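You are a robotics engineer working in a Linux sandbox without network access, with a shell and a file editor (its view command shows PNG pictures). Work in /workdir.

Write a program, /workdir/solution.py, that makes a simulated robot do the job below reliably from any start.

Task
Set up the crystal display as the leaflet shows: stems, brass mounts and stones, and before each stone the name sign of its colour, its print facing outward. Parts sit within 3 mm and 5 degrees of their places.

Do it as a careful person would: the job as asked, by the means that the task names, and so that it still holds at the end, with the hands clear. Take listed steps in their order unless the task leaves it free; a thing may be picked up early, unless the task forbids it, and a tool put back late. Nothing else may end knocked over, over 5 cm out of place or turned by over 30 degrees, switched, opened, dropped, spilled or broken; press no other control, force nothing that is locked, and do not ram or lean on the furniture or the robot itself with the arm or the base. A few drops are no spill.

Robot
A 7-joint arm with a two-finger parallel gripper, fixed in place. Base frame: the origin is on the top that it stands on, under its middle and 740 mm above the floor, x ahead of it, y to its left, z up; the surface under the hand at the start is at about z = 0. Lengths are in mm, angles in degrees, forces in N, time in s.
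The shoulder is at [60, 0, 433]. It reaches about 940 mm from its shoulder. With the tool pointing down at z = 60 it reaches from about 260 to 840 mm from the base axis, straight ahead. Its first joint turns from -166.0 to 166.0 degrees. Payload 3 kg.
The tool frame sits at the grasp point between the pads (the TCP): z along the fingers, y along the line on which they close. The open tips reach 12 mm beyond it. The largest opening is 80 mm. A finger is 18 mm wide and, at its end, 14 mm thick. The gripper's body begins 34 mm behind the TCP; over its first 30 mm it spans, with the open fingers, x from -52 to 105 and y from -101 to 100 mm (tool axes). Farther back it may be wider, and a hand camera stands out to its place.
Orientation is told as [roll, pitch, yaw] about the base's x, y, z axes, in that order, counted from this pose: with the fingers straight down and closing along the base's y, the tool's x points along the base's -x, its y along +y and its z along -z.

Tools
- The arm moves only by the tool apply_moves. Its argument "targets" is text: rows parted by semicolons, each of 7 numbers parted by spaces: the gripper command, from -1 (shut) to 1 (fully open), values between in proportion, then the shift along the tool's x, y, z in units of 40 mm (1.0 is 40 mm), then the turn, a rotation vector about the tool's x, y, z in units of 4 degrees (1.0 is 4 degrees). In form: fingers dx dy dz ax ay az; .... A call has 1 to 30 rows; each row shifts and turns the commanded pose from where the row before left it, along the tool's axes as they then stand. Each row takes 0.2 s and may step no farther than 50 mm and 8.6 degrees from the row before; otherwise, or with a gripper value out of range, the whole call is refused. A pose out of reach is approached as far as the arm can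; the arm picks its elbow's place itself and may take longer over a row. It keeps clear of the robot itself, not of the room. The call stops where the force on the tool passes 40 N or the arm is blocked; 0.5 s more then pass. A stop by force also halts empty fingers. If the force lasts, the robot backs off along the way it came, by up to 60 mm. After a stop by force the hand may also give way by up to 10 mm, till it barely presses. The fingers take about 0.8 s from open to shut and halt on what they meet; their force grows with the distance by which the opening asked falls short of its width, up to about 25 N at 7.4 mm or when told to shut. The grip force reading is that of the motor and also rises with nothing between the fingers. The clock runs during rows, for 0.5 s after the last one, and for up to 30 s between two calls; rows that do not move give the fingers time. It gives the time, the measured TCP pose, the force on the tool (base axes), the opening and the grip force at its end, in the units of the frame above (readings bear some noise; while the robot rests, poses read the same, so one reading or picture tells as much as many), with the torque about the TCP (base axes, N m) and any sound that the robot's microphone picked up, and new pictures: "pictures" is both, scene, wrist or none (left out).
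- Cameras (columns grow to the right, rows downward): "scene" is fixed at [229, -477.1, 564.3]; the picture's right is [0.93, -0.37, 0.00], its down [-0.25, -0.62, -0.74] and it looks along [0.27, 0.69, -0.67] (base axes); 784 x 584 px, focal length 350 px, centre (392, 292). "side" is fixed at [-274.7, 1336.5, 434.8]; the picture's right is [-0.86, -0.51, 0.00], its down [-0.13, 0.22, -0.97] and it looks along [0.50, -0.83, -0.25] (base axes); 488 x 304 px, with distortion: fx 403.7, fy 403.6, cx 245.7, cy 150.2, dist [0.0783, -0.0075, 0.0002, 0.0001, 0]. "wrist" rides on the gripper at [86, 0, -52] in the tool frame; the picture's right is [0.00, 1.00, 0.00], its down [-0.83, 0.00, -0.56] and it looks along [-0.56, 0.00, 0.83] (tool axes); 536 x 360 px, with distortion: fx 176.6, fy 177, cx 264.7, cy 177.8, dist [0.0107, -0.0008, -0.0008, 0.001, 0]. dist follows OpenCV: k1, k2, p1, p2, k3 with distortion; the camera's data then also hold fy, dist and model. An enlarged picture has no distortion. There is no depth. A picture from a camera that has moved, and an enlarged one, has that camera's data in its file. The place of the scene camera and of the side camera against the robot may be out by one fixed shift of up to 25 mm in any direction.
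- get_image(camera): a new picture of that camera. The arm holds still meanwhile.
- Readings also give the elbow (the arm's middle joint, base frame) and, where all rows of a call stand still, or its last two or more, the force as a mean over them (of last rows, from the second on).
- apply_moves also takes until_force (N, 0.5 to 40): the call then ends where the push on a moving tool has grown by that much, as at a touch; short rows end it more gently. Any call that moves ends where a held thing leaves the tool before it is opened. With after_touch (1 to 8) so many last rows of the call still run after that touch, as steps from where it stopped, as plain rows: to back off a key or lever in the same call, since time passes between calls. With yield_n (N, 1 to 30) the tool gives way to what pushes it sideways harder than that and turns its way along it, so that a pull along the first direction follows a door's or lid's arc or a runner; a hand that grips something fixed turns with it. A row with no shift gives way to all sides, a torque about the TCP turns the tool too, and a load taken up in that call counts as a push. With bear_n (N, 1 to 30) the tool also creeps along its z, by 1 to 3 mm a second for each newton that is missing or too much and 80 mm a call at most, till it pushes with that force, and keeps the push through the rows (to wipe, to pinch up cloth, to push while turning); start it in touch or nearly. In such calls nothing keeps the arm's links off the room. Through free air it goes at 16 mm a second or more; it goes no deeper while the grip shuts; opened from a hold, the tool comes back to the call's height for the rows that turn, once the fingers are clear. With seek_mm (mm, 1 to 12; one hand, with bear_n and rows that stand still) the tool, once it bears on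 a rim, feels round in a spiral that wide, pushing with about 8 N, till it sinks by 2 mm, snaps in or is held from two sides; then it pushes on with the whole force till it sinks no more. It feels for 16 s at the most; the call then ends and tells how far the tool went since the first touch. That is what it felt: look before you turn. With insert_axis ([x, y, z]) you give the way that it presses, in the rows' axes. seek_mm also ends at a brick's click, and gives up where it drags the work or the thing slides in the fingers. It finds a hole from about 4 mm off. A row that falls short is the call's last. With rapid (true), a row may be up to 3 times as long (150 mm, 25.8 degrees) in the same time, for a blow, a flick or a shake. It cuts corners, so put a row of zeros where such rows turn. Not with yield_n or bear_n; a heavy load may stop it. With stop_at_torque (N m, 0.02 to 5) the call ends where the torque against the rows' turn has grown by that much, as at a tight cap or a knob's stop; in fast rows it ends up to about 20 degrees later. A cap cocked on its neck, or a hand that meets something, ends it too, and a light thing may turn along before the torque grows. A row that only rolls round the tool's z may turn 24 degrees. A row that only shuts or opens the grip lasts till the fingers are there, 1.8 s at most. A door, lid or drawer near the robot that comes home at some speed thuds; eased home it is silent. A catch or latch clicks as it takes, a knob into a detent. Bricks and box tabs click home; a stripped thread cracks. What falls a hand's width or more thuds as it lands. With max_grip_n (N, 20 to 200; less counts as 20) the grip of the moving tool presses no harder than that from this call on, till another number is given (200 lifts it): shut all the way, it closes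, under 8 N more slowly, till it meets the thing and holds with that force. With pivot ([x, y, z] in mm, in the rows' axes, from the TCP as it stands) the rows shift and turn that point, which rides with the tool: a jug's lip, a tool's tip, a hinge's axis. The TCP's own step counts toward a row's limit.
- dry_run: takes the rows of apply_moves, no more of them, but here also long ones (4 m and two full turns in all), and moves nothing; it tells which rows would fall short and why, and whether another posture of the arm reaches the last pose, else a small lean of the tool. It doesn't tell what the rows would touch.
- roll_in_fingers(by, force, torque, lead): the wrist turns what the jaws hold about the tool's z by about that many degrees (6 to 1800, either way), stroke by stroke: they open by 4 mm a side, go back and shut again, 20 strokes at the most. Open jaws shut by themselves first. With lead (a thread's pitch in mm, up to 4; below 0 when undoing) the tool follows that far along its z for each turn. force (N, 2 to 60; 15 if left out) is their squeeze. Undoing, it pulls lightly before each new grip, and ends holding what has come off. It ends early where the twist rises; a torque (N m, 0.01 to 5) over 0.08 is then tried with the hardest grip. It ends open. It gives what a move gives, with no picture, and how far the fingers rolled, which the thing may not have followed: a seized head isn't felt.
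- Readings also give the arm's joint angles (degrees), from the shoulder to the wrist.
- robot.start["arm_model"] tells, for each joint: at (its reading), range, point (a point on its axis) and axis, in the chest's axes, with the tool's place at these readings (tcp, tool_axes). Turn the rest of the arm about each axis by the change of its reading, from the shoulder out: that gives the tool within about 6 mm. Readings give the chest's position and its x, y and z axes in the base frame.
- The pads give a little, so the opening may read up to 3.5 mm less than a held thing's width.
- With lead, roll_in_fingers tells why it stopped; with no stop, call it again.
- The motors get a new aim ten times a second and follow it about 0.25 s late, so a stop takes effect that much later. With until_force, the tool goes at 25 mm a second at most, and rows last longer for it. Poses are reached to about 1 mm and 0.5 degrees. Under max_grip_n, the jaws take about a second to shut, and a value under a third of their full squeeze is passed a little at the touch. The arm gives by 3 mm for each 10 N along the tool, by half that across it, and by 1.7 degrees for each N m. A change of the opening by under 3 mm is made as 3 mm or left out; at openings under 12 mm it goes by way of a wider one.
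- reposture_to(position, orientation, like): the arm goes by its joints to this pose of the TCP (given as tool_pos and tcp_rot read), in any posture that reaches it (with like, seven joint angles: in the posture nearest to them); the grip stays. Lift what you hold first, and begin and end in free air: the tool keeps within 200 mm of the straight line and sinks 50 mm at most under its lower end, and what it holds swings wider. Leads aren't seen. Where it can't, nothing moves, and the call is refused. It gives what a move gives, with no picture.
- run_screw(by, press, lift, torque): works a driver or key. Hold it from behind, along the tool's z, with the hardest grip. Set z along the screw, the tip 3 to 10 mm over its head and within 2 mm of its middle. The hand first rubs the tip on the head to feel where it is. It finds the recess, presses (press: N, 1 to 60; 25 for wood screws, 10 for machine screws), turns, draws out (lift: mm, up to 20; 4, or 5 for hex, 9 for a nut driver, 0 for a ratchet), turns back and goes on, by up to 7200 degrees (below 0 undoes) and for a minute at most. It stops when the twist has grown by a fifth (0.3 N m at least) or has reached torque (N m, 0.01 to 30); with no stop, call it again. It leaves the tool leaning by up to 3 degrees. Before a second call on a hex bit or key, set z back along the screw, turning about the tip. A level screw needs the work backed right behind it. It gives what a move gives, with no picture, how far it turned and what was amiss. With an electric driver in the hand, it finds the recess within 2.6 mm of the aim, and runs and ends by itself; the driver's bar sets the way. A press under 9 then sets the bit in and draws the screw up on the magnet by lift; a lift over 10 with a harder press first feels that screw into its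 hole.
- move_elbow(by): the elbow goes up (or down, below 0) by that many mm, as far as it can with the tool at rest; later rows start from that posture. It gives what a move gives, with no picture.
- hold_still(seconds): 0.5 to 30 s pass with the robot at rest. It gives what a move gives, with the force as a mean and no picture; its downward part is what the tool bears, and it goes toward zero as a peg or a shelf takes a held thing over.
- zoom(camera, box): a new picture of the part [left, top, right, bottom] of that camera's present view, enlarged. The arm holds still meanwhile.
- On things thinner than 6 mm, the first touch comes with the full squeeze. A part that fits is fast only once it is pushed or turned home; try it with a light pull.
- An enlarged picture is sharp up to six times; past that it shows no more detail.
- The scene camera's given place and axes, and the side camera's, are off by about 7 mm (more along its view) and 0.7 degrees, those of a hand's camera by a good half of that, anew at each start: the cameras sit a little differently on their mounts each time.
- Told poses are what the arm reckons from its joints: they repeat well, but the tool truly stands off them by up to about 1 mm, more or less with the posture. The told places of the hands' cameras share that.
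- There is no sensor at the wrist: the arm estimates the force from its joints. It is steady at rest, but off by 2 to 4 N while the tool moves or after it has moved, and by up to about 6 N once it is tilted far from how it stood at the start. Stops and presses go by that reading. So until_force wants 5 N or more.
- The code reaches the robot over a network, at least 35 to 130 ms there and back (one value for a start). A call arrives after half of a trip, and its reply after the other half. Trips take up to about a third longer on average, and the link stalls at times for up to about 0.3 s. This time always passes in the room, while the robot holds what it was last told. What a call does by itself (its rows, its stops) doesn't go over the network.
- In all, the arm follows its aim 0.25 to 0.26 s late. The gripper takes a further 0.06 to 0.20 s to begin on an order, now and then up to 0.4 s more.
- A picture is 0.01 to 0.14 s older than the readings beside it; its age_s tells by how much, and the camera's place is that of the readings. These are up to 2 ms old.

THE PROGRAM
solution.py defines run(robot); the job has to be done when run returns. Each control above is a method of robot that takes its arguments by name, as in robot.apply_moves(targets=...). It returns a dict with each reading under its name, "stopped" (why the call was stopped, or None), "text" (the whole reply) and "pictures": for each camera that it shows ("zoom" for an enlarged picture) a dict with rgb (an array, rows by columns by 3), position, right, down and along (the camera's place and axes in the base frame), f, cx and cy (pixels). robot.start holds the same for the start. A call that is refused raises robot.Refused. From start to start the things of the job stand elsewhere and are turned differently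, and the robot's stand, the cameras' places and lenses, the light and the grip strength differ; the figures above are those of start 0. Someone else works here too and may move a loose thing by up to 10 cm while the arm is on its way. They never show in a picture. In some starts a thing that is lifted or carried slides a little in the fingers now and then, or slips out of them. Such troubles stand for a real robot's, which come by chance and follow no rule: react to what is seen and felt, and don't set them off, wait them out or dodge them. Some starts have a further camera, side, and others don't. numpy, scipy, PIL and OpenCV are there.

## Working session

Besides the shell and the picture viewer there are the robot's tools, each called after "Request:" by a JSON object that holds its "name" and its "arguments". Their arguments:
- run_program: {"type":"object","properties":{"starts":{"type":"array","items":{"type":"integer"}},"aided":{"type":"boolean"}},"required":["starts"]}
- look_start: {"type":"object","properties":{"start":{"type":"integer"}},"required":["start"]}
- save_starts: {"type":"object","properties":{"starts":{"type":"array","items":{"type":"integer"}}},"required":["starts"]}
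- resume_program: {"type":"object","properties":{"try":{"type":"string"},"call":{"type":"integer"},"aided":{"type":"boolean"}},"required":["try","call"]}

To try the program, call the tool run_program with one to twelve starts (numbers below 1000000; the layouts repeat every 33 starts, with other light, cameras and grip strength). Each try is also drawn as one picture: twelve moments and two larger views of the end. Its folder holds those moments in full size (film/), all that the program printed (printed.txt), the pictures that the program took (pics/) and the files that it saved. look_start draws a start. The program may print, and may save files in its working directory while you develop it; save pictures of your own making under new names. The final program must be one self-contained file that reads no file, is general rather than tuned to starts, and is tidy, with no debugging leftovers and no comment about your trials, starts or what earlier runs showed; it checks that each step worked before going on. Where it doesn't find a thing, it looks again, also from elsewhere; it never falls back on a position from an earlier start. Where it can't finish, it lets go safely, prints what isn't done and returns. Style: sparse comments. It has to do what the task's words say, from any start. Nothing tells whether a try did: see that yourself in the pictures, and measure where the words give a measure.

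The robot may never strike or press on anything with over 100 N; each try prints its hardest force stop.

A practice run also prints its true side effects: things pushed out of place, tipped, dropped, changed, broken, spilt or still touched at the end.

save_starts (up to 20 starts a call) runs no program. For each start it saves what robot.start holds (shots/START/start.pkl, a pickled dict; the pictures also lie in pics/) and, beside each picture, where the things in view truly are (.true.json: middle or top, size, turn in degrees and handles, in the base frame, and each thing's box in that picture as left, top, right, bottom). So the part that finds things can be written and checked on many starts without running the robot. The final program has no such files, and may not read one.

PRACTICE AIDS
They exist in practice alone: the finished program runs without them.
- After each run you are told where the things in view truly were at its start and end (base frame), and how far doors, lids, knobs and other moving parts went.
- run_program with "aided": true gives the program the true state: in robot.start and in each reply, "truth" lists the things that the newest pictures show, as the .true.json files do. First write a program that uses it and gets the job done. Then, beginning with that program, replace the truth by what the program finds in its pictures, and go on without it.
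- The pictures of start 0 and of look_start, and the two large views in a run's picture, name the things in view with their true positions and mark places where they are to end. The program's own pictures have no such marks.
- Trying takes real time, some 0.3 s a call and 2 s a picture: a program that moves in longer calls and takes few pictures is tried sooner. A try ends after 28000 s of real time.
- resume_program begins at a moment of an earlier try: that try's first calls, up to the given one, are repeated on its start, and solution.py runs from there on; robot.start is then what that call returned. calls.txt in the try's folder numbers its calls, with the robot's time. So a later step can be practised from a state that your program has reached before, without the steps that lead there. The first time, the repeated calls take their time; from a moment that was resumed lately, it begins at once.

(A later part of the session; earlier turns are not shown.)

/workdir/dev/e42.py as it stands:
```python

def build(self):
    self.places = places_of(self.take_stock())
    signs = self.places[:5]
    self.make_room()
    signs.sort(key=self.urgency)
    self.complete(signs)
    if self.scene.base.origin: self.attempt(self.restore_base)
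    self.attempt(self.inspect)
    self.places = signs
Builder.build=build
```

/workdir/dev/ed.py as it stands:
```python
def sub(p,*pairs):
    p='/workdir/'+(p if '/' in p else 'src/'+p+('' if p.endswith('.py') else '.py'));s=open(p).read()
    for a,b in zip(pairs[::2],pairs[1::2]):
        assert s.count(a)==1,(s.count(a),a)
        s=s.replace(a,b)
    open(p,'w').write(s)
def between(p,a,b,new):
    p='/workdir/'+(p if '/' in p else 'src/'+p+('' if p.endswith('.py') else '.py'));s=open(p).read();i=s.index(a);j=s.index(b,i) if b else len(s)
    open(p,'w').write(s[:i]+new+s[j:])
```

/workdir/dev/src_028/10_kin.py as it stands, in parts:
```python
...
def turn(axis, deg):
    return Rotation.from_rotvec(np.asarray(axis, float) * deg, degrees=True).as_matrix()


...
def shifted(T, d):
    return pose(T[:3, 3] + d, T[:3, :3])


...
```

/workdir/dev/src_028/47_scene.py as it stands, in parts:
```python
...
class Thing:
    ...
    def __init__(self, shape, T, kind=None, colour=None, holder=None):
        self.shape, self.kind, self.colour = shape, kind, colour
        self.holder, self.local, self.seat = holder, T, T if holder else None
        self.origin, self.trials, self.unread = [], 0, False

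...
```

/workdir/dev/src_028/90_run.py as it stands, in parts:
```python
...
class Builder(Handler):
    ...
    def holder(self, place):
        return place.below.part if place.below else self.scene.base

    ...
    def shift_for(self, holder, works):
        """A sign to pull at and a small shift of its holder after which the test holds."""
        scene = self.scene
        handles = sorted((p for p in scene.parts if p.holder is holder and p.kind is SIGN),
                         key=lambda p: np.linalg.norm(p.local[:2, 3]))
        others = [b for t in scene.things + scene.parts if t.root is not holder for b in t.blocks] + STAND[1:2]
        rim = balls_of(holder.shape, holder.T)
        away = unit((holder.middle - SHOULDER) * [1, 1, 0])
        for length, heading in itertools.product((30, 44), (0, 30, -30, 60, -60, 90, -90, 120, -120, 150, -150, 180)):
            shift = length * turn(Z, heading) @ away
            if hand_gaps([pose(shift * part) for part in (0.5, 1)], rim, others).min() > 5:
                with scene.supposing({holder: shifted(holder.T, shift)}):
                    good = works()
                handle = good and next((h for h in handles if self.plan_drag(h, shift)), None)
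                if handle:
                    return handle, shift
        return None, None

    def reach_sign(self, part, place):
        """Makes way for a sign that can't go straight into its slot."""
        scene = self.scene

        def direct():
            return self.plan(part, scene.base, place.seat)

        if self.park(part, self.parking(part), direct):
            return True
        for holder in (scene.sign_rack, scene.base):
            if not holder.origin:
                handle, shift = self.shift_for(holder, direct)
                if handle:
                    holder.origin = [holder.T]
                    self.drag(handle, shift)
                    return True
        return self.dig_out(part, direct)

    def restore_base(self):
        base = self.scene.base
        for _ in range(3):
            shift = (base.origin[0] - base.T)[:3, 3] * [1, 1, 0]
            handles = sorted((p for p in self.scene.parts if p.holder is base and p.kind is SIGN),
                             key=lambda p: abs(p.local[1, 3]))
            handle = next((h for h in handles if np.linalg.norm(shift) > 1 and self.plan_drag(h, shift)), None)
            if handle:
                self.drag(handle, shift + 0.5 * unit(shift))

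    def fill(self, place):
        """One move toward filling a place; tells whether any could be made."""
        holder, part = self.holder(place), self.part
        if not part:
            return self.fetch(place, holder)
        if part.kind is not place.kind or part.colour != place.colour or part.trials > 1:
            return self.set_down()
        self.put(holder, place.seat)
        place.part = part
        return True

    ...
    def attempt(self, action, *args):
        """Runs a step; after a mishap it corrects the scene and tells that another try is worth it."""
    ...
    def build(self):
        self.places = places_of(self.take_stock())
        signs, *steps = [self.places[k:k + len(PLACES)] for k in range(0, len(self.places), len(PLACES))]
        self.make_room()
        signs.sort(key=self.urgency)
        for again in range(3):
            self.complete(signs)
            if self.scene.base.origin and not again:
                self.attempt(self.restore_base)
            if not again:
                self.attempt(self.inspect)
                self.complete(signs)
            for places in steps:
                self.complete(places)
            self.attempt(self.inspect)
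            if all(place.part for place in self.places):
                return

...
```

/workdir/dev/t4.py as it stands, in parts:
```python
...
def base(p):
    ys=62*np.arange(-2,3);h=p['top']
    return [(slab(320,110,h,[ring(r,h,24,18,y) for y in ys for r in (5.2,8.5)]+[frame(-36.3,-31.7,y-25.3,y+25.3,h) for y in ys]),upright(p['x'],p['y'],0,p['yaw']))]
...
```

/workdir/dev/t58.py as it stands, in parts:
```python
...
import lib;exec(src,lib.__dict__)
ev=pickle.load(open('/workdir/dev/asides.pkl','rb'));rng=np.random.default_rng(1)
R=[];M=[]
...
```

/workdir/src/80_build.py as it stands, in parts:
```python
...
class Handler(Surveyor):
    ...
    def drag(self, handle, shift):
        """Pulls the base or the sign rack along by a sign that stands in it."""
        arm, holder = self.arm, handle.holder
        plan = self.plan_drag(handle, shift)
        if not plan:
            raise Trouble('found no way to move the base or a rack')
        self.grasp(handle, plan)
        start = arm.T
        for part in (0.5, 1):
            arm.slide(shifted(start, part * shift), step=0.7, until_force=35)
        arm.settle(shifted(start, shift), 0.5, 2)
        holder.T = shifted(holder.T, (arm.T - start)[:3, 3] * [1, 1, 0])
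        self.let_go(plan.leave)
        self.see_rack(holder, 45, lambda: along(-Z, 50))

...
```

```bash
cd /workdir && cat > /tmp/e.py <<'EOF'
import sys; sys.path.insert(0,'/workdir/dev')
from ed import *
sub('47_scene', "self.origin, self.trials, self.unread = [], 0, False", "self.drift, self.trials, self.unread = np.zeros(3), 0, False")
sub('80_build', """        holder.T = shifted(holder.T, (arm.T - start)[:3, 3] * [1, 1, 0])
""", """        went = (arm.T - start)[:3, 3] * [1, 1, 0]
        holder.T, holder.drift = shifted(holder.T, went), holder.drift + went
""")
between('90_run', "    def restore_base(self):", "    def fill(self, place):", "")
sub('90_run', """            if not holder.origin:
                handle, shift = self.shift_for(holder, direct)
                if handle:
                    holder.origin = [holder.T]
                    self.drag(handle, shift)
                    return True
""", """            handle, shift = self.shift_for(holder, direct)
            if handle:
                self.drag(handle, shift)
                return True
""",
"(30, 44)", "(30, 42)",
"shift = length * turn(Z, heading) @ away\n", "shift = length * turn(Z, heading) @ away - holder.drift\n",
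"""            if self.scene.base.origin and not again:
                self.attempt(self.restore_base)
""", "")
sub('dev/e42.py', "    if self.scene.base.origin: self.attempt(self.restore_base)\n", "")
print('ok')
EOF
python /tmp/e.py && grep -n "origin\|restore_base" src/*.py dev/log*.py dev/truthlog.py; ./mk.sh && echo built; cat src/70_job.py
```

```text
ok
src/10_kin.py:100:    origins, axes = [], []
src/10_kin.py:105:        origins.append(p)
src/10_kin.py:108:    return np.stack(origins, 1), np.stack(axes, 1)
src/30_shapes.py:118:# The base's frame: x from its front to its back, y to the left, origin under the middle.
src/50_plan.py:65:def carried(balls, origins, axes):
src/50_plan.py:66:    return balls[:, :3] @ axes.transpose(0, 2, 1) + origins[:, None]
built


# ---------------------------------------------------------------- looking over the table

class Trouble(Exception):
    """A step did not work as planned."""


class Mishap(Trouble):
    what = ''

    def __init__(self, part):
        super().__init__('the %s %s' % (part, self.what))
        self.part = part


class Missing(Mishap):
    what = 'is not where it was'


class Askew(Mishap):
    what = 'sits askew'


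FOUND = 0.45
SURVEY = np.array([0, -34, 0, 142, 0, 82, 0.0])
LETTERED = 0.03


class Surveyor:
    """Moves the wrist camera about and keeps the scene up to date."""

    def __init__(self, robot):
        self.arm = Arm(robot)
        self.scene, self.views, self.rng = None, [], np.random.default_rng(0)
        self.part = self.grip = self.held = self.taken = None
        self.last_seen, self.lost, self.failed = {}, [], []

    def balls(self):
        balls = hand_balls(self.arm.opening)
        return np.r_[balls, balls_of(self.part.shape, self.held)] if self.part else balls

    def gripping(self):
        return -min(3.8, self.grip.width / 2) < self.arm.opening - self.grip.width < 2.5

    def check_grip(self):
        part = self.part
        if part:
            part.T = self.arm.T @ self.held
            if not self.gripping():
                self.arm.open_to(0)
            if self.arm.opening < min(3.0, self.grip.width / 2):
                self.part = None
                raise Missing(part)

    def follow(self, way):
        for a, b in zip(way, way[1:]):
            for q in np.linspace(a, b, int(np.ceil((abs(b - a) / [45, 35, 45, 35, 50, 50, 120]).max())) + 1)[1:]:
                there = self.arm.hop(q)
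                self.check_grip()
                if not there or np.linalg.norm(link_frames([q, self.arm.q])[0][:, 3:5].T @ [1, -1], axis=0).max() > 45:
                    return False
        return True

    def travel(self, q):
        arm = self.arm
        for _ in range(4):
            blocks = self.scene.blocks(self.part) + self.scene.room
            way = Router(self.balls(), blocks, [self.scene.low]).route(arm.q, q)
            if way and self.follow(way):
                return
            if arm.stopped:
                raise Trouble('stopped on the way: %s' % arm.stopped)
            if not way:
                arm.slide(shifted(arm.T, 30 * Z), until_force=15)
        if arm.miss(tool_pose(q)) > 6:
            raise Trouble('found no way')

    def see(self, pts, distance=260.0, wish=along(-Z, 70), stay=0.0, border=1.15):
        """A picture of some points, wide if no border is given; the arm stays if it sees them from near enough."""
        eye = self.arm.T @ CAMERA
        c = apply(inv(eye), pts)
        near = [b.moved(self.arm.T).grown(4) for b in hand_blocks(self.arm.opening)] + STAND
        inner = (pts + 3 * pts.mean(0)) / 4
        if not ((abs(c[:, :2]) < c[:, 2:] * [1.4, 0.95]).all() and np.linalg.norm(c, axis=1).mean() < stay
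                and not any(b.hides(eye[:3, 3], pts).any() for b in near)
                and not any(b.grown(6).hides(eye[:3, 3], inner).any() for b in self.scene.blocks())):
            q = plan_view(self.scene, pts, distance, self.arm.q, self.balls(), wish)
            if q is None:
                raise Trouble('found no place to look from')
            self.travel(q)
        return self.arm.look(pts if border else None, border)

    def sweep(self, near=None, known=(), reach=540.0, nooks=False):
        """Wide pictures of what the known views don't show of the mat, those near a point first."""
        scene = self.scene
        pts = mat_grid(scene.table, 10, 35.0, 25).reshape(-1, 3)
        for thing in scene.things[1:] if nooks else ():
            x, y, _ = thing.shape.blocks[0].half
            rim = apply(thing.T, frame(-x - 6, x + 6, -y - 6, y + 6, 6))
            top = level_grid(thing.T, (10 - x, x), (10 - y, y), thing.shape.height + 5, 30.0)
            pts = np.r_[pts, top.reshape(-1, 3), np.linspace(rim, np.roll(rim, 1, 0), 8, False).reshape(-1, 3)]
        pts = pts[np.min([b.distance(pts) for b in scene.blocks()], 0) > (4 if nooks else 25)]
        pts = pts[(apply(inv(scene.leaflet.T), pts)[:, 0] < 0) | (abs(apply(inv(scene.leaflet.T), pts)[:, 1]) > 230)]
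        pts = pts[PLATE.grown(-30 * nooks * (X + Y)).distance(pts + 75 * Z) > 0]
        apart = np.linalg.norm(pts[:, None] - pts, axis=-1)

        def hidden(view):
            return ~view.sees(pts, scene.blocks()) | (np.linalg.norm(pts - view.eye, axis=1) > reach)

        todo, tries = np.all([np.ones(len(pts), bool)] + [hidden(v) for v in known], 0), np.zeros(len(pts))
        while todo.any():
            crowd = (apart < 110) @ todo.astype(int)
            merit = crowd if near is None else 4 * np.minimum(crowd, 15) - np.linalg.norm(pts - near, axis=1)
            k = np.where(todo, merit, -np.inf).argmax()
            if near is None and crowd[k] < 8:
                return
            patch = pts[todo & (apart[k] < 110)]
            tries += apart[k] < 60
            todo &= tries < 1 + nooks
            try:
                view = self.see(patch, 290 if nooks else 340, border=None)
            except Trouble:
                continue
            todo &= hidden(view)
            yield view

    def survey(self):
        arm = self.arm
        heading = np.degrees(np.arctan2(*(arm.T[:3, 3] - SHOULDER)[1::-1]))
        arm.hop(np.r_[heading, SURVEY[1:]])
        for heading in np.linspace(-90, 90, 7)[::1 if heading < 0 else -1]:
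            if arm.hop(np.r_[heading, SURVEY[1:]]):
                self.views.append(arm.look())
        self.scene = Scene(self.views)

    def calibrate(self):
        base = self.scene.base
        views = [self.see(base.points, far, along(base.T[:3, :3] @ way))
                 for far, way in ((260, (1, 0, -1.2)), (300, (0, 1, -3)), (240, (-1, 0, -2)), (300, (0, -1, -1.2)))]
        for spread in ((12, 12, 8, 3), (2, 2, 2, 1)):
            fits = [fit(BASE, base.T, [v], FREE[[0, 1, 2, 5]], spread, STAND) for v in views]
            good = [k for k, f in enumerate(fits) if f.score > 0.45]
            if len(good) < 3:
                raise Trouble('the base is not where it seemed')
            self.arm.error, base.T = calibrate([views[k] for k in good], [fits[k].T for k in good],
                                               self.arm.error, STAND)
            for view in self.views + views:
                view.mount(self.arm.error)
        self.views += list(self.sweep(known=self.views + views, reach=800.0))
        self.scene = Scene(self.views + views)
        self.scene.base.T = base.T

    def refit(self, thing, views, spread, blocks=None):
        blocks = self.scene.blocks(thing) if blocks is None else blocks
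        return fit(thing.shape, thing.T, views, level_ways(thing.shape, thing.T), spread, blocks)

    def find_again(self, thing):
        """Looks for a rack or the base that is not where it seemed."""
        scene, views = self.scene, []
        for view in self.sweep(thing.middle):
            views.append(view)
            found = find_block(thing.shape, views, scene.table, scene.mat, scene.blocks(thing, *scene.parts))
            if found.score > 0.62 and found.seen > 0.6:
                flip = thing.shape is not BASE and found.T[:3, 0] @ thing.T[:3, 0] < 0
                thing.T = found.T @ upright(0, 0, 0, 180 * flip)
                return
        raise Trouble('a rack or the base was not found')

    def see_rack(self, rack, height, wish):
        for again in (False, True):
            if again:
                self.find_again(rack)
            view = self.see(np.r_[rack.points, rack.points + (height - rack.shape.height) * Z], 300, wish())
            found = self.refit(rack, [view], (10, 10, 4))
            if found.score > 0.5:
                rack.T = found.T
                return view
        raise Trouble('a rack was not found')

    def count_stems(self):
        rack = self.scene.stem_rack

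        def wish():
            return along(rack.T[:3, 0] * np.sign(rack.T[:3, 0] @ (rack.middle - SHOULDER)) - 1.2 * Z, 25)

        view = self.see_rack(rack, 135, wish)
        merits = np.zeros((len(STEM_SEATS), len(STEM_LENGTHS)))
        for (i, seat), (length, kind) in itertools.product(enumerate(STEM_SEATS), STEMS.items()):
            found = fit(kind.shape, rack.T @ seat, [view], FREE[[0, 1, 3, 4]], (1, 1, 1, 1), rack.blocks)
            merits[i, np.equal(STEM_LENGTHS, length)] = (found.score - 0.4) * (length - 15)
        for i, k in zip(*optimize.linear_sum_assignment(-merits)):
            kind = STEMS[STEM_LENGTHS[k]]
            self.scene.parts.append(Thing(kind.shape, STEM_SEATS[i], kind, holder=rack))

    def count_signs(self):
        rack = self.scene.sign_rack
        if rack.T[:3, 0] @ self.scene.table[:3, 0] < 0:
            rack.T = rack.T @ upright(0, 0, 0, 180)
        signs = [Thing(SIGN.shape, seat, SIGN, holder=rack) for seat in SIGN_SEATS]
        self.scene.parts += signs
        view = self.see_rack(rack, 45, lambda: facing(-rack.T[:3, 0]))
        misses = []
        for sign in signs:
            miss = self.print_misses(sign, view)
            for _ in range(2):
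                if miss is None:
                    miss = self.print_misses(sign, self.see(sign.points, 250, facing(-sign.T[:3, 0])))
                if miss is None:
                    sign.local = sign.seat = sign.seat @ upright(0, 0, 0, 180)
            misses.append(np.full(len(HUES), 60.0) if miss is None else miss)
        for i, k in zip(*optimize.linear_sum_assignment(misses)):
            signs[i].colour = list(HUES)[k]

    def front(self, sign, view, low, high):
        """The colours of a band across a sign's front and how much lettering it bears, if the view shows it."""
        y, z = np.meshgrid(np.linspace(-20, 20, 41), np.linspace(low, high, 15))
        pts = apply(sign.T, np.c_[np.full(y.size, -2), y.ravel(), z.ravel()])
        pts = pts[view.sees(pts, self.scene.blocks(sign))]
        if len(pts) < 150 or unit(sign.middle - view.eye) @ sign.T[:3, 0] < 0.22:
            return None, 0.0
        rgb = view.colours(pts)
        return rgb, np.percentile(abs(np.diff(np.log(rgb.sum(1) + 20))), 85)

    def print_misses(self, sign, view):
        """How far the hue of a sign's front is from each colour, or None if no print shows."""
        rgb, lettering = self.front(sign, view, 14, 28)
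        if rgb is None:
            return None
        hue, chroma = hue_and_chroma(rgb, self.scene.mat)
        misses = np.median(hue_misses(hue[chroma >= np.median(chroma)]), 0)
        return misses if lettering > LETTERED or misses[:-1].min() < 20 else None

    def read_sign(self, sign, views):
        """Turns a sign's pose over so that its lettering is where the views show it, or else out of their sight."""
        readings = []
        for T in [sign.T] + [sign.T @ SIGN.shape.over(axis) for axis in (Z, X, Y)]:
            sign.T = T
            readings.append(max(((self.front(sign, v, 19.5, 24.5)[1], v, T) for v in views), key=lambda r: r[0]))
        lettering, view, T = max(readings, key=lambda r: r[0])
        sign.unread = lettering < 2 * LETTERED
        sign.T = min(readings, key=lambda r: r[0])[2] if sign.unread else T
        misses = None if sign.unread else self.print_misses(sign, view)
        if misses is not None:
            others = [p.colour for p in self.scene.parts if p.kind is SIGN and p is not sign]
            sign.colour = min((miss, c) for miss, c in zip(misses, HUES) if c not in others)[1]

    def read_leaflet(self):
        leaflet = self.scene.leaflet
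        lower = frame(0, SHEET_HEIGHT / 2, -SHEET_WIDTH / 2, SHEET_WIDTH / 2, 0)
        for far, aside in ((330, 0), (300, 0.4), (300, -0.4), (420, 0)):
            view = self.see(apply(leaflet.T @ SHEET, lower), far, along(leaflet.T[:3, :3] @ [1, aside, -0.9], 25))
            leaflet.T = self.refit(leaflet, [view], (12, 12, 2)).T
            design = read_design(view, leaflet.T)
            if design:
                return design
        raise Trouble('the leaflet could not be read')

    def forget(self, part):
        for thing in [p for p in self.scene.parts if p.rests_on(part)]:
            self.last_seen[thing.kind.name, thing.colour] = thing.middle
            self.lost.append((thing.kind, thing.colour))
            self.scene.parts.remove(thing)

    def twin(self, thing):
        return next((p for p in self.scene.parts if p.kind is thing.kind and p.colour and p.colour == thing.colour), None)

    def notice(self, view):
        """Adds the upright mounts and stones that a view shows unaccounted for; tells whether there were any."""
        scene, news = self.scene, False
        for blob in [b for b in Backdrop(scene, view).blobs() if b.grain < 2.5][:6]:
            score, thing = scene.explain(blob, [view])
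            if score < 0.42 or any(np.linalg.norm(p.middle - thing.middle) < 15 for p in scene.parts):
                continue
            twin = self.twin(thing)
            if twin:
                if twin.holder or twin is self.part or self.shown(twin, view):
                    continue
                scene.parts.remove(twin)
            scene.parts.append(thing)
            news = True
        return news

    def shown(self, part, view):
        """Whether a wide view shows something in a loose part's place, or None if that is out of its sight."""
        pts = (part.points[::3] + part.middle) / 2
        if not view.sees(pts, [b.grown(3) for b in self.scene.blocks(part)]).all():
            return None
        return bool((stands_out(view.colours(pts), self.scene.mat_in(view)) > 0.5).mean() >= 0.25)

    def miss(self, view):
        """Forgets the loose parts nearby that a wide view doesn't show in their places."""
        scene, count = self.scene, len(self.scene.parts)
        for part in [p for p in scene.parts if not p.holder and np.linalg.norm(p.middle - view.eye) < 330]:
            if self.shown(part, view) is False:
                self.forget(part)
        return len(scene.parts) < count

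    def gather(self, views):
        """Takes a closer look at whatever stands on the mat unaccounted for."""
        scene, spots = self.scene, []
        for blob in sorted((b for v in views for b in Backdrop(scene, v).blobs()), key=lambda b: b.grain):
            spot = blob.view.on_level(blob.uv, 22)[0]
            if all(np.linalg.norm(spot - s) > 35 for _, s in spots):
                score, thing = scene.explain(blob, views)
                if score > 0.12:
                    spots.append((score, thing.middle))
        for _, spot in sorted(spots, key=lambda s: (s[0] < 0.28, np.arctan2(s[1][1], s[1][0]))):
            if self.scene.missing() and all(np.linalg.norm(p.middle - spot) > 25 for p in scene.parts):
                self.notice(self.see(spot + corners(box((-45, -45, -25), (45, 45, 40))), 330, stay=600))

    def identify(self, spot, wanted):
        """Looks at a spot from three sides and adds the wanted part that is there, however it lies."""
        scene, backdrops = self.scene, []
        border = 1 + max(kind.shape.radius for kind, _ in wanted) / 22
        for _ in range(3):
            wish = unlike([spot - b.view.eye for b in backdrops])
            backdrops.append(Backdrop(scene, self.see(spot + ring(25, 0, 8), 230, wish, border=border)))
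        found = [(scene.pose_of(kind, spot, backdrops), kind, colour) for kind, colour in wanted]
        (score, overlap, T), kind, colour = max(found, key=lambda f: f[0][0] * f[0][1])
        if score > FOUND and score * overlap > 0.25:
            thing = Thing(kind.shape, T, kind, colour)
            if kind is SIGN:
                self.read_sign(thing, [b.view for b in backdrops])
            scene.parts.append(thing)

    def search(self, kind, colour):
        """Looks for a part, from where it was last seen outward; tells whether it turned up."""
        before, spots = self.scene.missing().count((kind, colour)), []
        near = self.last_seen.get((kind.name, colour), self.scene.base.middle) * [1, 1, 0]
        for view in self.sweep(near, reach=420.0, nooks=True):
            self.miss(view)
            for blob in Backdrop(self.scene, view).blobs(on_wood=True)[:4]:
                wanted = [w for k, w in enumerate(self.scene.missing())
                          if may_be(*w, blob.colour) and w not in self.scene.missing()[:k]]
                if (wanted and blob.grain < 3 and COVERED.distance(blob.spot) > 0
                        and all(np.linalg.norm(blob.spot - s) > 25 for s in spots)):
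                    spots.append(blob.spot)
                    with contextlib.suppress(Trouble):
                        self.identify(blob.spot, wanted)
                if self.scene.missing().count((kind, colour)) < before:
                    return True
        return False

    def recover(self):
        """Looks for what has just gone astray, which may lie in the way."""
        while self.lost and not self.part:
            wanted = self.lost.pop()
            if wanted in self.scene.missing():
                self.search(*wanted)

    def take_stock(self):
        self.survey()
        self.calibrate()
        self.count_stems()
        design = self.read_leaflet()
        self.count_signs()
        self.gather(self.views)
        for view in self.sweep(self.scene.base.middle, self.views) if self.scene.missing() else ():
            self.gather([view])
            if not self.scene.missing():
                break
        self.lost = self.scene.missing()
        self.recover()
        return design
```

Request:
{"name": "run_program", "arguments": {"starts": [117,105,103,101,110,113], "aided": true}}

```text
start 117: the program ran to its end; ended at 1132 s after 745 calls; force stops 0; side effects: none; picture: runs/031_start117/film.png
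truly, at the start (base frame, mm): short brass stem middle [310.0, 35.0, 42.0], turned -90.0 degrees; brass mount middle [24.0, -214.0, 13.0], turned -2.0 degrees; purple amethyst stone middle [241.0, -572.0, 33.0], turned -87.0 degrees; purple name sign middle [207.0, -460.0, 28.0], turned -93.0 degrees; medium brass stem middle [310.0, 135.0, 57.0], turned -90.0 degrees; brass mount middle [323.0, -98.0, 13.0], turned -114.0 degrees; pink rose quartz stone middle [240.0, -758.0, 22.0], turned -26.0 degrees; pink name sign middle [287.0, -465.0, 28.0], turned -93.0 degrees; long brass stem middle [310.0, 185.0, 72.0], turned -90.0 degrees; brass mount middle [235.0, 235.0, 13.0], turned 88.0 degrees; green malachite stone middle [364.0, -582.0, 29.0], turned -170.0 degrees; green name sign middle [127.0, -456.0, 28.0], turned -93.0 degrees; medium brass stem middle [310.0, -15.0, 57.0], turned -90.0 degrees; brass mount middle [411.0, 205.0, 13.0], turned 113.0 degrees; blue lapis stone middle [220.0, -639.0, 35.0], turned -106.0 degrees; blue name sign middle [247.0, -462.0, 28.0], turned -93.0 degrees
truly, at the end (base frame, mm): short brass stem middle [225.0, -363.0, 44.0], turned -149.0 degrees; brass mount middle [225.0, -363.0, 75.0], turned 58.0 degrees; purple amethyst stone middle [221.0, -116.0, 114.0], turned -89.0 degrees; purple name sign middle [169.0, -116.0, 40.0], turned -89.0 degrees; medium brass stem middle [222.0, -177.0, 59.0], turned -104.0 degrees; brass mount middle [221.0, -115.0, 74.0], turned -141.0 degrees; pink rose quartz stone middle [223.0, -179.0, 133.0], turned 140.0 degrees; pink name sign middle [170.0, -178.0, 40.0], turned -89.0 degrees; long brass stem middle [223.0, -240.0, 74.0], turned -164.0 degrees; brass mount middle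 [224.0, -302.0, 105.0], turned -45.0 degrees; green malachite stone middle [223.0, -242.0, 170.0], turned -64.0 degrees; green name sign middle [171.0, -240.0, 40.0], turned -89.0 degrees; medium brass stem middle [224.0, -302.0, 59.0], turned -149.0 degrees; brass mount middle [223.0, -240.0, 135.0], turned 23.0 degrees; blue lapis stone middle [224.0, -302.0, 147.0], turned -89.0 degrees; blue name sign middle [172.0, -302.0, 40.0], turned -89.0 degrees

start 105: the program ran to its end; ended at 1009 s after 727 calls; force stops 0; side effects: none; picture: runs/031_start105/film.png
truly, at the start (base frame, mm): short brass stem middle [251.0, 335.0, 42.0], turned -44.0 degrees; brass mount middle [464.0, 116.0, 13.0], turned -59.0 degrees; purple amethyst stone middle [529.0, 39.0, 33.0], turned -148.0 degrees; purple name sign middle [573.0, -54.0, 28.0], turned -45.0 degrees; medium brass stem middle [179.0, 405.0, 57.0], turned -44.0 degrees; brass mount middle [217.0, -18.0, 13.0], turned 155.0 degrees; pink rose quartz stone middle [755.0, 70.0, 22.0], turned -102.0 degrees; pink name sign middle [630.0, 3.0, 28.0], turned -45.0 degrees; long brass stem middle [143.0, 439.0, 72.0], turned -44.0 degrees; brass mount middle [59.0, 457.0, 13.0], turned 27.0 degrees; green malachite stone middle [621.0, -216.0, 29.0], turned 35.0 degrees; green name sign middle [517.0, -111.0, 28.0], turned -45.0 degrees; medium brass stem middle [286.0, 300.0, 57.0], turned -44.0 degrees; brass mount middle [175.0, 165.0, 13.0], turned -10.0 degrees; blue lapis stone middle [537.0, -317.0, 35.0], turned 84.0 degrees; blue name sign middle [601.0, -26.0, 28.0], turned -45.0 degrees
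truly, at the end (base frame, mm): short brass stem middle [461.0, -39.0, 44.0], turned -150.0 degrees; brass mount middle [461.0, -39.0, 75.0], turned -75.0 degrees; purple amethyst stone middle [285.0, 136.0, 114.0], turned -165.0 degrees; purple name sign middle [249.0, 99.0, 40.0], turned -45.0 degrees; medium brass stem middle [329.0, 92.0, 59.0], turned -60.0 degrees; brass mount middle [418.0, 4.0, 105.0], turned 140.0 degrees; pink rose quartz stone middle [331.0, 92.0, 133.0], turned -25.0 degrees; pink name sign middle [293.0, 55.0, 40.0], turned -45.0 degrees; long brass stem middle [373.0, 48.0, 74.0], turned -120.0 degrees; brass mount middle [373.0, 48.0, 134.0], turned -77.0 degrees; green malachite stone middle [373.0, 49.0, 170.0], turned 52.0 degrees; green name sign middle [337.0, 12.0, 40.0], turned -45.0 degrees; medium brass stem middle [418.0, 4.0, 59.0], turned -105.0 degrees; brass mount middle [286.0, 136.0, 74.0], turned 49.0 degrees; blue lapis stone middle [419.0, 5.0, 147.0], turned 135.0 degrees; blue name sign middle [381.0, -32.0, 40.0], turned -45.0 degrees

start 103: the program ran to its end; ended at 1293 s after 869 calls; force stops 0; side effects: none; picture: runs/031_start103/film.png
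truly, at the start (base frame, mm): short brass stem middle [410.0, 425.0, 42.0], turned -92.0 degrees; brass mount middle [144.0, 402.0, 13.0], turned -124.0 degrees; purple amethyst stone middle [305.0, -210.0, 33.0], turned 103.0 degrees; purple name sign middle [260.0, -53.0, 28.0], turned -93.0 degrees; medium brass stem middle [413.0, 525.0, 57.0], turned -92.0 degrees; brass mount middle [516.0, 401.0, 13.0], turned 77.0 degrees; pink rose quartz stone middle [409.0, 20.0, 22.0], turned 174.0 degrees; pink name sign middle [339.0, -57.0, 28.0], turned -93.0 degrees; long brass stem middle [415.0, 574.0, 72.0], turned -92.0 degrees; brass mount middle [208.0, 557.0, 13.0], turned 10.0 degrees; green malachite stone middle [144.0, -266.0, 29.0], turned -73.0 degrees; green name sign middle [180.0, -49.0, 28.0], turned -93.0 degrees; medium brass stem middle [409.0, 375.0, 57.0], turned -92.0 degrees; brass mount middle [399.0, 239.0, 13.0], turned -30.0 degrees; blue lapis stone middle [320.0, -137.0, 35.0], turned -114.0 degrees; blue name sign middle [299.0, -55.0, 28.0], turned -93.0 degrees
truly, at the end (base frame, mm): short brass stem middle [298.0, 46.0, 44.0], turned -105.0 degrees; brass mount middle [298.0, 46.0, 75.0], turned 133.0 degrees; purple amethyst stone middle [298.0, 294.0, 114.0], turned -150.0 degrees; purple name sign middle [246.0, 294.0, 40.0], turned -90.0 degrees; medium brass stem middle [298.0, 232.0, 59.0], turned 91.0 degrees; brass mount middle [298.0, 108.0, 105.0], turned -13.0 degrees; pink rose quartz stone middle [297.0, 232.0, 133.0], turned -170.0 degrees; pink name sign middle [246.0, 232.0, 40.0], turned -90.0 degrees; long brass stem middle [298.0, 170.0, 74.0], turned -45.0 degrees; brass mount middle [297.0, 170.0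, 134.0], turned 97.0 degrees; green malachite stone middle [296.0, 170.0, 170.0], turned 34.0 degrees; green name sign middle [246.0, 170.0, 40.0], turned -90.0 degrees; medium brass stem middle [298.0, 108.0, 59.0], turned -150.0 degrees; brass mount middle [298.0, 294.0, 74.0], turned -14.0 degrees; blue lapis stone middle [298.0, 108.0, 147.0], turned -90.0 degrees; blue name sign middle [246.0, 108.0, 40.0], turned -90.0 degrees

start 101: the program ran to its end; ended at 1033 s after 742 calls; force stops 0; side effects: none; picture: runs/031_start101/film.png
truly, at the start (base frame, mm): short brass stem middle [316.0, 264.0, 42.0], turned -43.0 degrees; brass mount middle [483.0, 82.0, 13.0], turned -18.0 degrees; purple amethyst stone middle [849.0, -290.0, 33.0], turned -75.0 degrees; purple name sign middle [605.0, -203.0, 28.0], turned -55.0 degrees; medium brass stem middle [244.0, 332.0, 57.0], turned -43.0 degrees; brass mount middle [262.0, -17.0, 13.0], turned -83.0 degrees; pink rose quartz stone middle [630.0, -355.0, 22.0], turned 109.0 degrees; pink name sign middle [670.0, -157.0, 28.0], turned -55.0 degrees; long brass stem middle [207.0, 366.0, 72.0], turned -43.0 degrees; brass mount middle [124.0, 300.0, 13.0], turned 141.0 degrees; green malachite stone middle [850.0, -164.0, 29.0], turned -111.0 degrees; green name sign middle [539.0, -249.0, 28.0], turned -55.0 degrees; medium brass stem middle [353.0, 229.0, 57.0], turned -43.0 degrees; brass mount middle [456.0, 358.0, 13.0], turned 89.0 degrees; blue lapis stone middle [709.0, -251.0, 35.0], turned -28.0 degrees; blue name sign middle [637.0, -180.0, 28.0], turned -55.0 degrees
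truly, at the end (base frame, mm): short brass stem middle [532.0, -111.0, 44.0], turned -135.0 degrees; brass mount middle [532.0, -111.0, 75.0], turned -48.0 degrees; purple amethyst stone middle [356.0, 65.0, 114.0], turned 135.0 degrees; purple name sign middle [320.0, 29.0, 40.0], turned -45.0 degrees; medium brass stem middle [400.0, 21.0, 59.0], turned -120.0 degrees; brass mount middle [357.0, 65.0, 74.0], turned -8.0 degrees; pink rose quartz stone middle [400.0, 19.0, 133.0], turned 105.0 degrees; pink name sign middle [364.0, -16.0, 40.0], turned -45.0 degrees; long brass stem middle [444.0, -22.0, 74.0], turned -120.0 degrees; brass mount middle [444.0, -22.0, 134.0], turned 68.0 degrees; green malachite stone middle [445.0, -22.0, 170.0], turned -74.0 degrees; green name sign middle [407.0, -59.0, 40.0], turned -45.0 degrees; medium brass stem middle [488.0, -67.0, 59.0], turned -61.0 degrees; brass mount middle [488.0, -67.0, 105.0], turned 27.0 degrees; blue lapis stone middle [488.0, -68.0, 147.0], turned -46.0 degrees; blue name sign middle [451.0, -104.0, 40.0], turned -45.0 degrees

start 110: the program ran to its end; ended at 1087 s after 742 calls; force stops 0; side effects: none; picture: runs/031_start110/film.png
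truly, at the start (base frame, mm): short brass stem middle [301.0, 279.0, 42.0], turned -45.0 degrees; brass mount middle [391.0, 363.0, 13.0], turned 148.0 degrees; purple amethyst stone middle [784.0, -132.0, 33.0], turned -37.0 degrees; purple name sign middle [604.0, -150.0, 28.0], turned -43.0 degrees; medium brass stem middle [230.0, 350.0, 57.0], turned -45.0 degrees; brass mount middle [424.0, 176.0, 13.0], turned -80.0 degrees; pink rose quartz stone middle [729.0, -193.0, 22.0], turned -56.0 degrees; pink name sign middle [658.0, -92.0, 28.0], turned -43.0 degrees; long brass stem middle [194.0, 385.0, 72.0], turned -45.0 degrees; brass mount middle [53.0, 294.0, 13.0], turned 170.0 degrees; green malachite stone middle [863.0, -197.0, 29.0], turned -178.0 degrees; green name sign middle [549.0, -209.0, 28.0], turned -43.0 degrees; medium brass stem middle [336.0, 244.0, 57.0], turned -45.0 degrees; brass mount middle [90.0, 416.0, 13.0], turned -62.0 degrees; blue lapis stone middle [437.0, -275.0, 35.0], turned -95.0 degrees; blue name sign middle [631.0, -121.0, 28.0], turned -43.0 degrees
truly, at the end (base frame, mm): short brass stem middle [497.0, -75.0, 44.0], turned -135.0 degrees; brass mount middle [497.0, -75.0, 75.0], turned 57.0 degrees; purple amethyst stone middle [320.0, 100.0, 114.0], turned -165.0 degrees; purple name sign middle [284.0, 64.0, 40.0], turned -45.0 degrees; medium brass stem middle [365.0, 57.0, 59.0], turned -77.0 degrees; brass mount middle [321.0, 100.0, 74.0], turned -49.0 degrees; pink rose quartz stone middle [366.0, 56.0, 133.0], turned 124.0 degrees; pink name sign middle [328.0, 20.0, 40.0], turned -45.0 degrees; long brass stem middle [409.0, 13.0, 74.0], turned -120.0 degrees; brass mount middle [453.0, -31.0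, 105.0], turned 66.0 degrees; green malachite stone middle [409.0, 12.0, 170.0], turned 2.0 degrees; green name sign middle [372.0, -24.0, 40.0], turned 135.0 degrees; medium brass stem middle [453.0, -31.0, 59.0], turned -75.0 degrees; brass mount middle [409.0, 13.0, 134.0], turned -151.0 degrees; blue lapis stone middle [454.0, -32.0, 147.0], turned -45.0 degrees; blue name sign middle [416.0, -68.0, 40.0], turned -45.0 degrees

start 113: the program ran to its end; ended at 1200 s after 824 calls; force stops 0; side effects: none; picture: runs/031_start113/film.png
truly, at the start (base frame, mm): short brass stem middle [695.0, 106.0, 42.0], turned -139.0 degrees; brass mount middle [558.0, 5.0, 13.0], turned -1.0 degrees; purple amethyst stone middle [114.0, -460.0, 33.0], turned 118.0 degrees; purple name sign middle [186.0, -182.0, 28.0], turned -163.0 degrees; medium brass stem middle [770.0, 172.0, 57.0], turned -139.0 degrees; brass mount middle [423.0, 284.0, 13.0], turned -127.0 degrees; pink rose quartz stone middle [344.0, -373.0, 22.0], turned 20.0 degrees; pink name sign middle [209.0, -258.0, 28.0], turned -163.0 degrees; long brass stem middle [807.0, 205.0, 72.0], turned -139.0 degrees; brass mount middle [617.0, 167.0, 13.0], turned -62.0 degrees; green malachite stone middle [309.0, -297.0, 29.0], turned 14.0 degrees; green name sign middle [163.0, -105.0, 28.0], turned -163.0 degrees; medium brass stem middle [657.0, 72.0, 57.0], turned -139.0 degrees; brass mount middle [463.0, -110.0, 13.0], turned 113.0 degrees; blue lapis stone middle [383.0, -490.0, 35.0], turned 87.0 degrees; blue name sign middle [198.0, -220.0, 28.0], turned -163.0 degrees
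truly, at the end (base frame, mm): short brass stem middle [314.0, -107.0, 44.0], turned -45.0 degrees; brass mount middle [490.0, 68.0, 74.0], turned 12.0 degrees; purple amethyst stone middle [489.0, 68.0, 114.0], turned -135.0 degrees; purple name sign middle [453.0, 104.0, 40.0], turned -135.0 degrees; medium brass stem middle [445.0, 24.0, 59.0], turned -135.0 degrees; brass mount middle [358.0, -64.0, 105.0], turned 175.0 degrees; pink rose quartz stone middle [443.0, 24.0, 133.0], turned 65.0 degrees; pink name sign middle [409.0, 60.0, 40.0], turned -135.0 degrees; long brass stem middle [402.0, -20.0, 74.0], turned -74.0 degrees; brass mount middle [445.0, 24.0, 104.0], turned -33.0 degrees; green malachite stone middle [403.0, -20.0, 170.0], turned 78.0 degrees; green name sign middle [365.0, 17.0, 40.0], turned -135.0 degrees; medium brass stem middle [358.0, -64.0, 59.0], turned 166.0 degrees; brass mount middle [314.0, -107.0, 75.0], turned 67.0 degrees; blue lapis stone middle [359.0, -64.0, 147.0], turned -45.0 degrees; blue name sign middle [321.0, -27.0, 40.0], turned -135.0 degrees
```

```bash
cd /workdir && cat dev/rep.sh; sh dev/rep.sh 031 170 25
```

```text
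#!/bin/sh
# rep.sh RUN : short report
for d in /workdir/runs/$1*; do echo "== ${d##*/}"; grep -E '^(EVAL|TILT|STROKE|SHOVE|FEEL|NOTSITS|Trouble|Not done|SLID|END|Trace|DRAG|TESTDROP|IDENT|SEARCHED F|READ|PUSH|RESCUE|DIG|PUT .* on mat|TAKE.* lean ([3-9][0-9]|1[0-9][0-9]) )|Error|REFUSED' $d/printed.txt | grep -v 'is not where it was' | sed -E 's/  +/ /g; s/\([^ ]*, .*\) tilt/tilt/; s/ t=[0-9]+//' | cut -c1-${2:-120} | awk '/^FEEL/{printf "%s%s ", $NF, ($0~/False/)?"x":""; next} {if($0!=last)print; last=$0}' | head -${3:-14}; done
== 031_start101
1 3 1 1 1 1 1 1 1 1 1 1 1 1 1 1 1 1 NOTSITS pink stone [-0.08 -2.47 -0.06] lean 0.0 sway 2.5 [150] err [-0. -0.3 0.6] lean 0/0
NOTSITS pink stone [-0.28 -2.45 0.24] lean 1.3 sway 2.9 [150, 151] err [-0.2 -0.3 1.5] lean 1/0
NOTSITS pink stone [-0.35 -2.36 0.26] lean 1.1 sway 2.8 [150, 151, 152] err [-0.4 0.3 1.1] lean 1/0
1 IDENT #164 stone green score 0.65 ov 0.91 [700. -82. 21.] err [-0.1 -0.5 1.7] lean 82/84
TAKE green stone [673. -73. 17.] cost 8.1 tilt 26/60 lean 82
SLID [170] green stone [22.1 0.4 30.6] err [ 1.8 -0.3 -7.4] lean 20/2
1 EVAL 16 worst 3.0 [('pink rose quartz stone', [-2.0, -2.0, -0.9], 0), ('blue lapis stone', [-1.5, -1.8, -0.1], 0)]
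END real 969 clock 1033
== 031_start103
1 Trouble: the yellow sign stayed behind
Trouble: the hand met something at the yellow sign
 REFUSED it found no way there; nothing moved [ 28. 15. -22. 170. 140. 8. 48.] [-11. -0. 17. 166. 135. -25. 79.] [250. -99. 221.] [ 16. 7. 151.]
1 1 Trouble: the green sign stayed behind
 REFUSED it found no way there; nothing moved [ 32. 23. -37. 153. -111. -12. -70.] [ 34. 13. -26. 157. -67. 8. -102.] [421. 86. 156.] [ 10. 11. 178.]
 REFUSED it found no way there; nothing moved [ 76. 43. -67. 142. -111. -27. -43.] [ 64. 27. -46. 149. -68. -3. -83.] [453. 148. 142.] [ 8. 19. 175.]
 REFUSED it found no way there; nothing moved [ 80. 45. -63. 137. -103. -22. -38.] [ 66. 28. -44. 146. -62. 0. -79.] [464. 180. 139.] [ 8. 22. 171.]
TILT blue name sign 6
1 1 STROKE blue sign [3.2 0. 0. ] tilt 0
TILT blue name sign 0
1 1 1 1 1 1 1 IDENT #134 mount score 0.72 ov 0.97 [293. 440. 13.] err [ 84.5 -117. 0.1] lean 0/0
1 1 IDENT #153 mount score 0.77 ov 0.97 [208. 402. 13.] err [-0.5 -0.1 0.1] lean 180/180
RESCUE mount real 847
TAKE mount [208. 402. 26.] cost 6.4 tilt 45/39 lean 180
PUT mount [212.1 476. 35.7] on mat
IDENT #161 mount score 0.75 ov 0.96 [208. 483. 16.] err [-0.6 0.1 -0.2] lean 69/69
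TAKE mount [217. 474. 11.] cost 3.1 tilt 29/40 lean 69
1 1 1 1 SLID [191] blue stone [-21.8 0. 48.6] err [ 1. 0.5 -0.6] lean 0/0
SLID [192, 193] blue stone [-22. -0.3 49.1] err [ 0.8 0.8 -1.3] lean 0/0
1 1 EVAL 16 worst 2.2 [('green malachite stone', [-2.1, 0.0, -0.8], 0)]
END real 1132 clock 1293
== 031_start105
3x 1 1 1 1 1 1 1 1 1 1 1 1 1 1 1 1 1 NOTSITS yellow stone [-0.31 0.32 -0.06] lean 0.0 sway 0.4 [151] lean 0/?
1 1 SLID [168] green stone [ 3.2 0.4 33.8] err [-0.7 -0.1 -1.1] lean 3/0
1 EVAL 16 worst 2.0 OK
END real 981 clock 1009
== 031_start110
IDENT #27 sign score 0.72 ov 0.94 [373. -81. 2.] err [0.3 0.1 0. ] lean 90/90
READ green sign read lean 90 front [ 0. -0. 1.]
TAKE green sign [386. -69. 2.] cost 11.1 tilt 24/65 lean 89
IDENT #33 sign score 0.64 ov 0.97 [374. -81. 2.] err [ 0.6 -0.4 0. ] lean 90/90
READ green sign read lean 90 front [-0. -0. 1.]
TAKE green sign [386. -70. 2.] cost 12.5 tilt 25/65 lean 90
SLID [39] green sign [-23.1 0.3 12.1] err [-3.7 -3.4 0.7] lean 22/0
1 1 1 1 1 1 Trouble: the 90 mm stem stayed behind
1 SLID [106] 90 mm stem [16. 0.2 89.5] err [ 0.3 0.4 -0.4] lean 0/0
SLID [107, 108] 90 mm stem [16.3 -0. 89.5] err [-0.3 0.8 0. ] lean 0/0
1 1 1 1 1 1 1 1 1 1 1 1 SLID [182] green stone [ 5.1 -0.7 32.7] err [-1.4 1.2 -0.8] lean 9/3
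1 EVAL 16 worst 1.6 OK
END real 1012 clock 1087
== 031_start113
TILT green name sign 2
1 TILT green name sign 0
1 SLID [46, 47, 45] yellow sign [-24.3 0.6 22.2] lean 3/?
1 NOTSITS yellow sign [2.17 2.97 3.31] lean 12.0 sway 7.1 [50, 51] lean 12/?
NOTSITS yellow sign [2.18 2.97 3.29] lean 12.0 sway 7.1 [50, 51, 52] lean 12/?
NOTSITS yellow sign [1.34 0.37 3.94] lean 11.7 sway 4.6 [51, 52, 53] lean 12/?
Trouble: the yellow sign sits askew
SLID [58, 59, 57] yellow sign [-10.5 0.5 27.1] lean 1/?
1 1 3x SLID [81, 82, 80] blue sign [-5.7 0.5 28.5] err [-0.1 0.5 -0.1] lean 0/0
4x 3 1 1 1 1 1 1 1 1 IDENT #149 mount score 0.68 ov 0.98 [445. 192. 13.] err [ 0.4 -0. 0.1] lean 0/0
1 1 1 1 1 1 1 EVAL 16 worst 2.8 [('pink rose quartz stone', [-1.6, -2.2, -0.9], 0)]
END real 1124 clock 1200
== 031_start117
2 DRAG green sign [ 25.32 -16.09 0. ] [ 180.1 -230.08 0.11] -0.09356363601095094
TILT green name sign 2
TILT green name sign 0
TILT green name sign 5
DRAGGED [ 204.7 -240.06 -0.14] 1.0861393095934957
1 1 1 1 STROKE green sign [-3.1 0.3 0. ] tilt 0
TILT green name sign 1
1 1 1 1 1 1 1 1 1 1 1 1 1 1 1 NOTSITS purple sign [0.82 0.4 2.21] lean 2.4 sway 1.6 [173, 174] err [ 1. -0.7 2.3] lean 2/0
EVAL 16 worst 2.7 [('pink rose quartz stone', [1.6, -1.6, -0.5], 1), ('green malachite stone', [0.5, -2.6, -0.6], 1)]
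END real 1059 clock 1132
```

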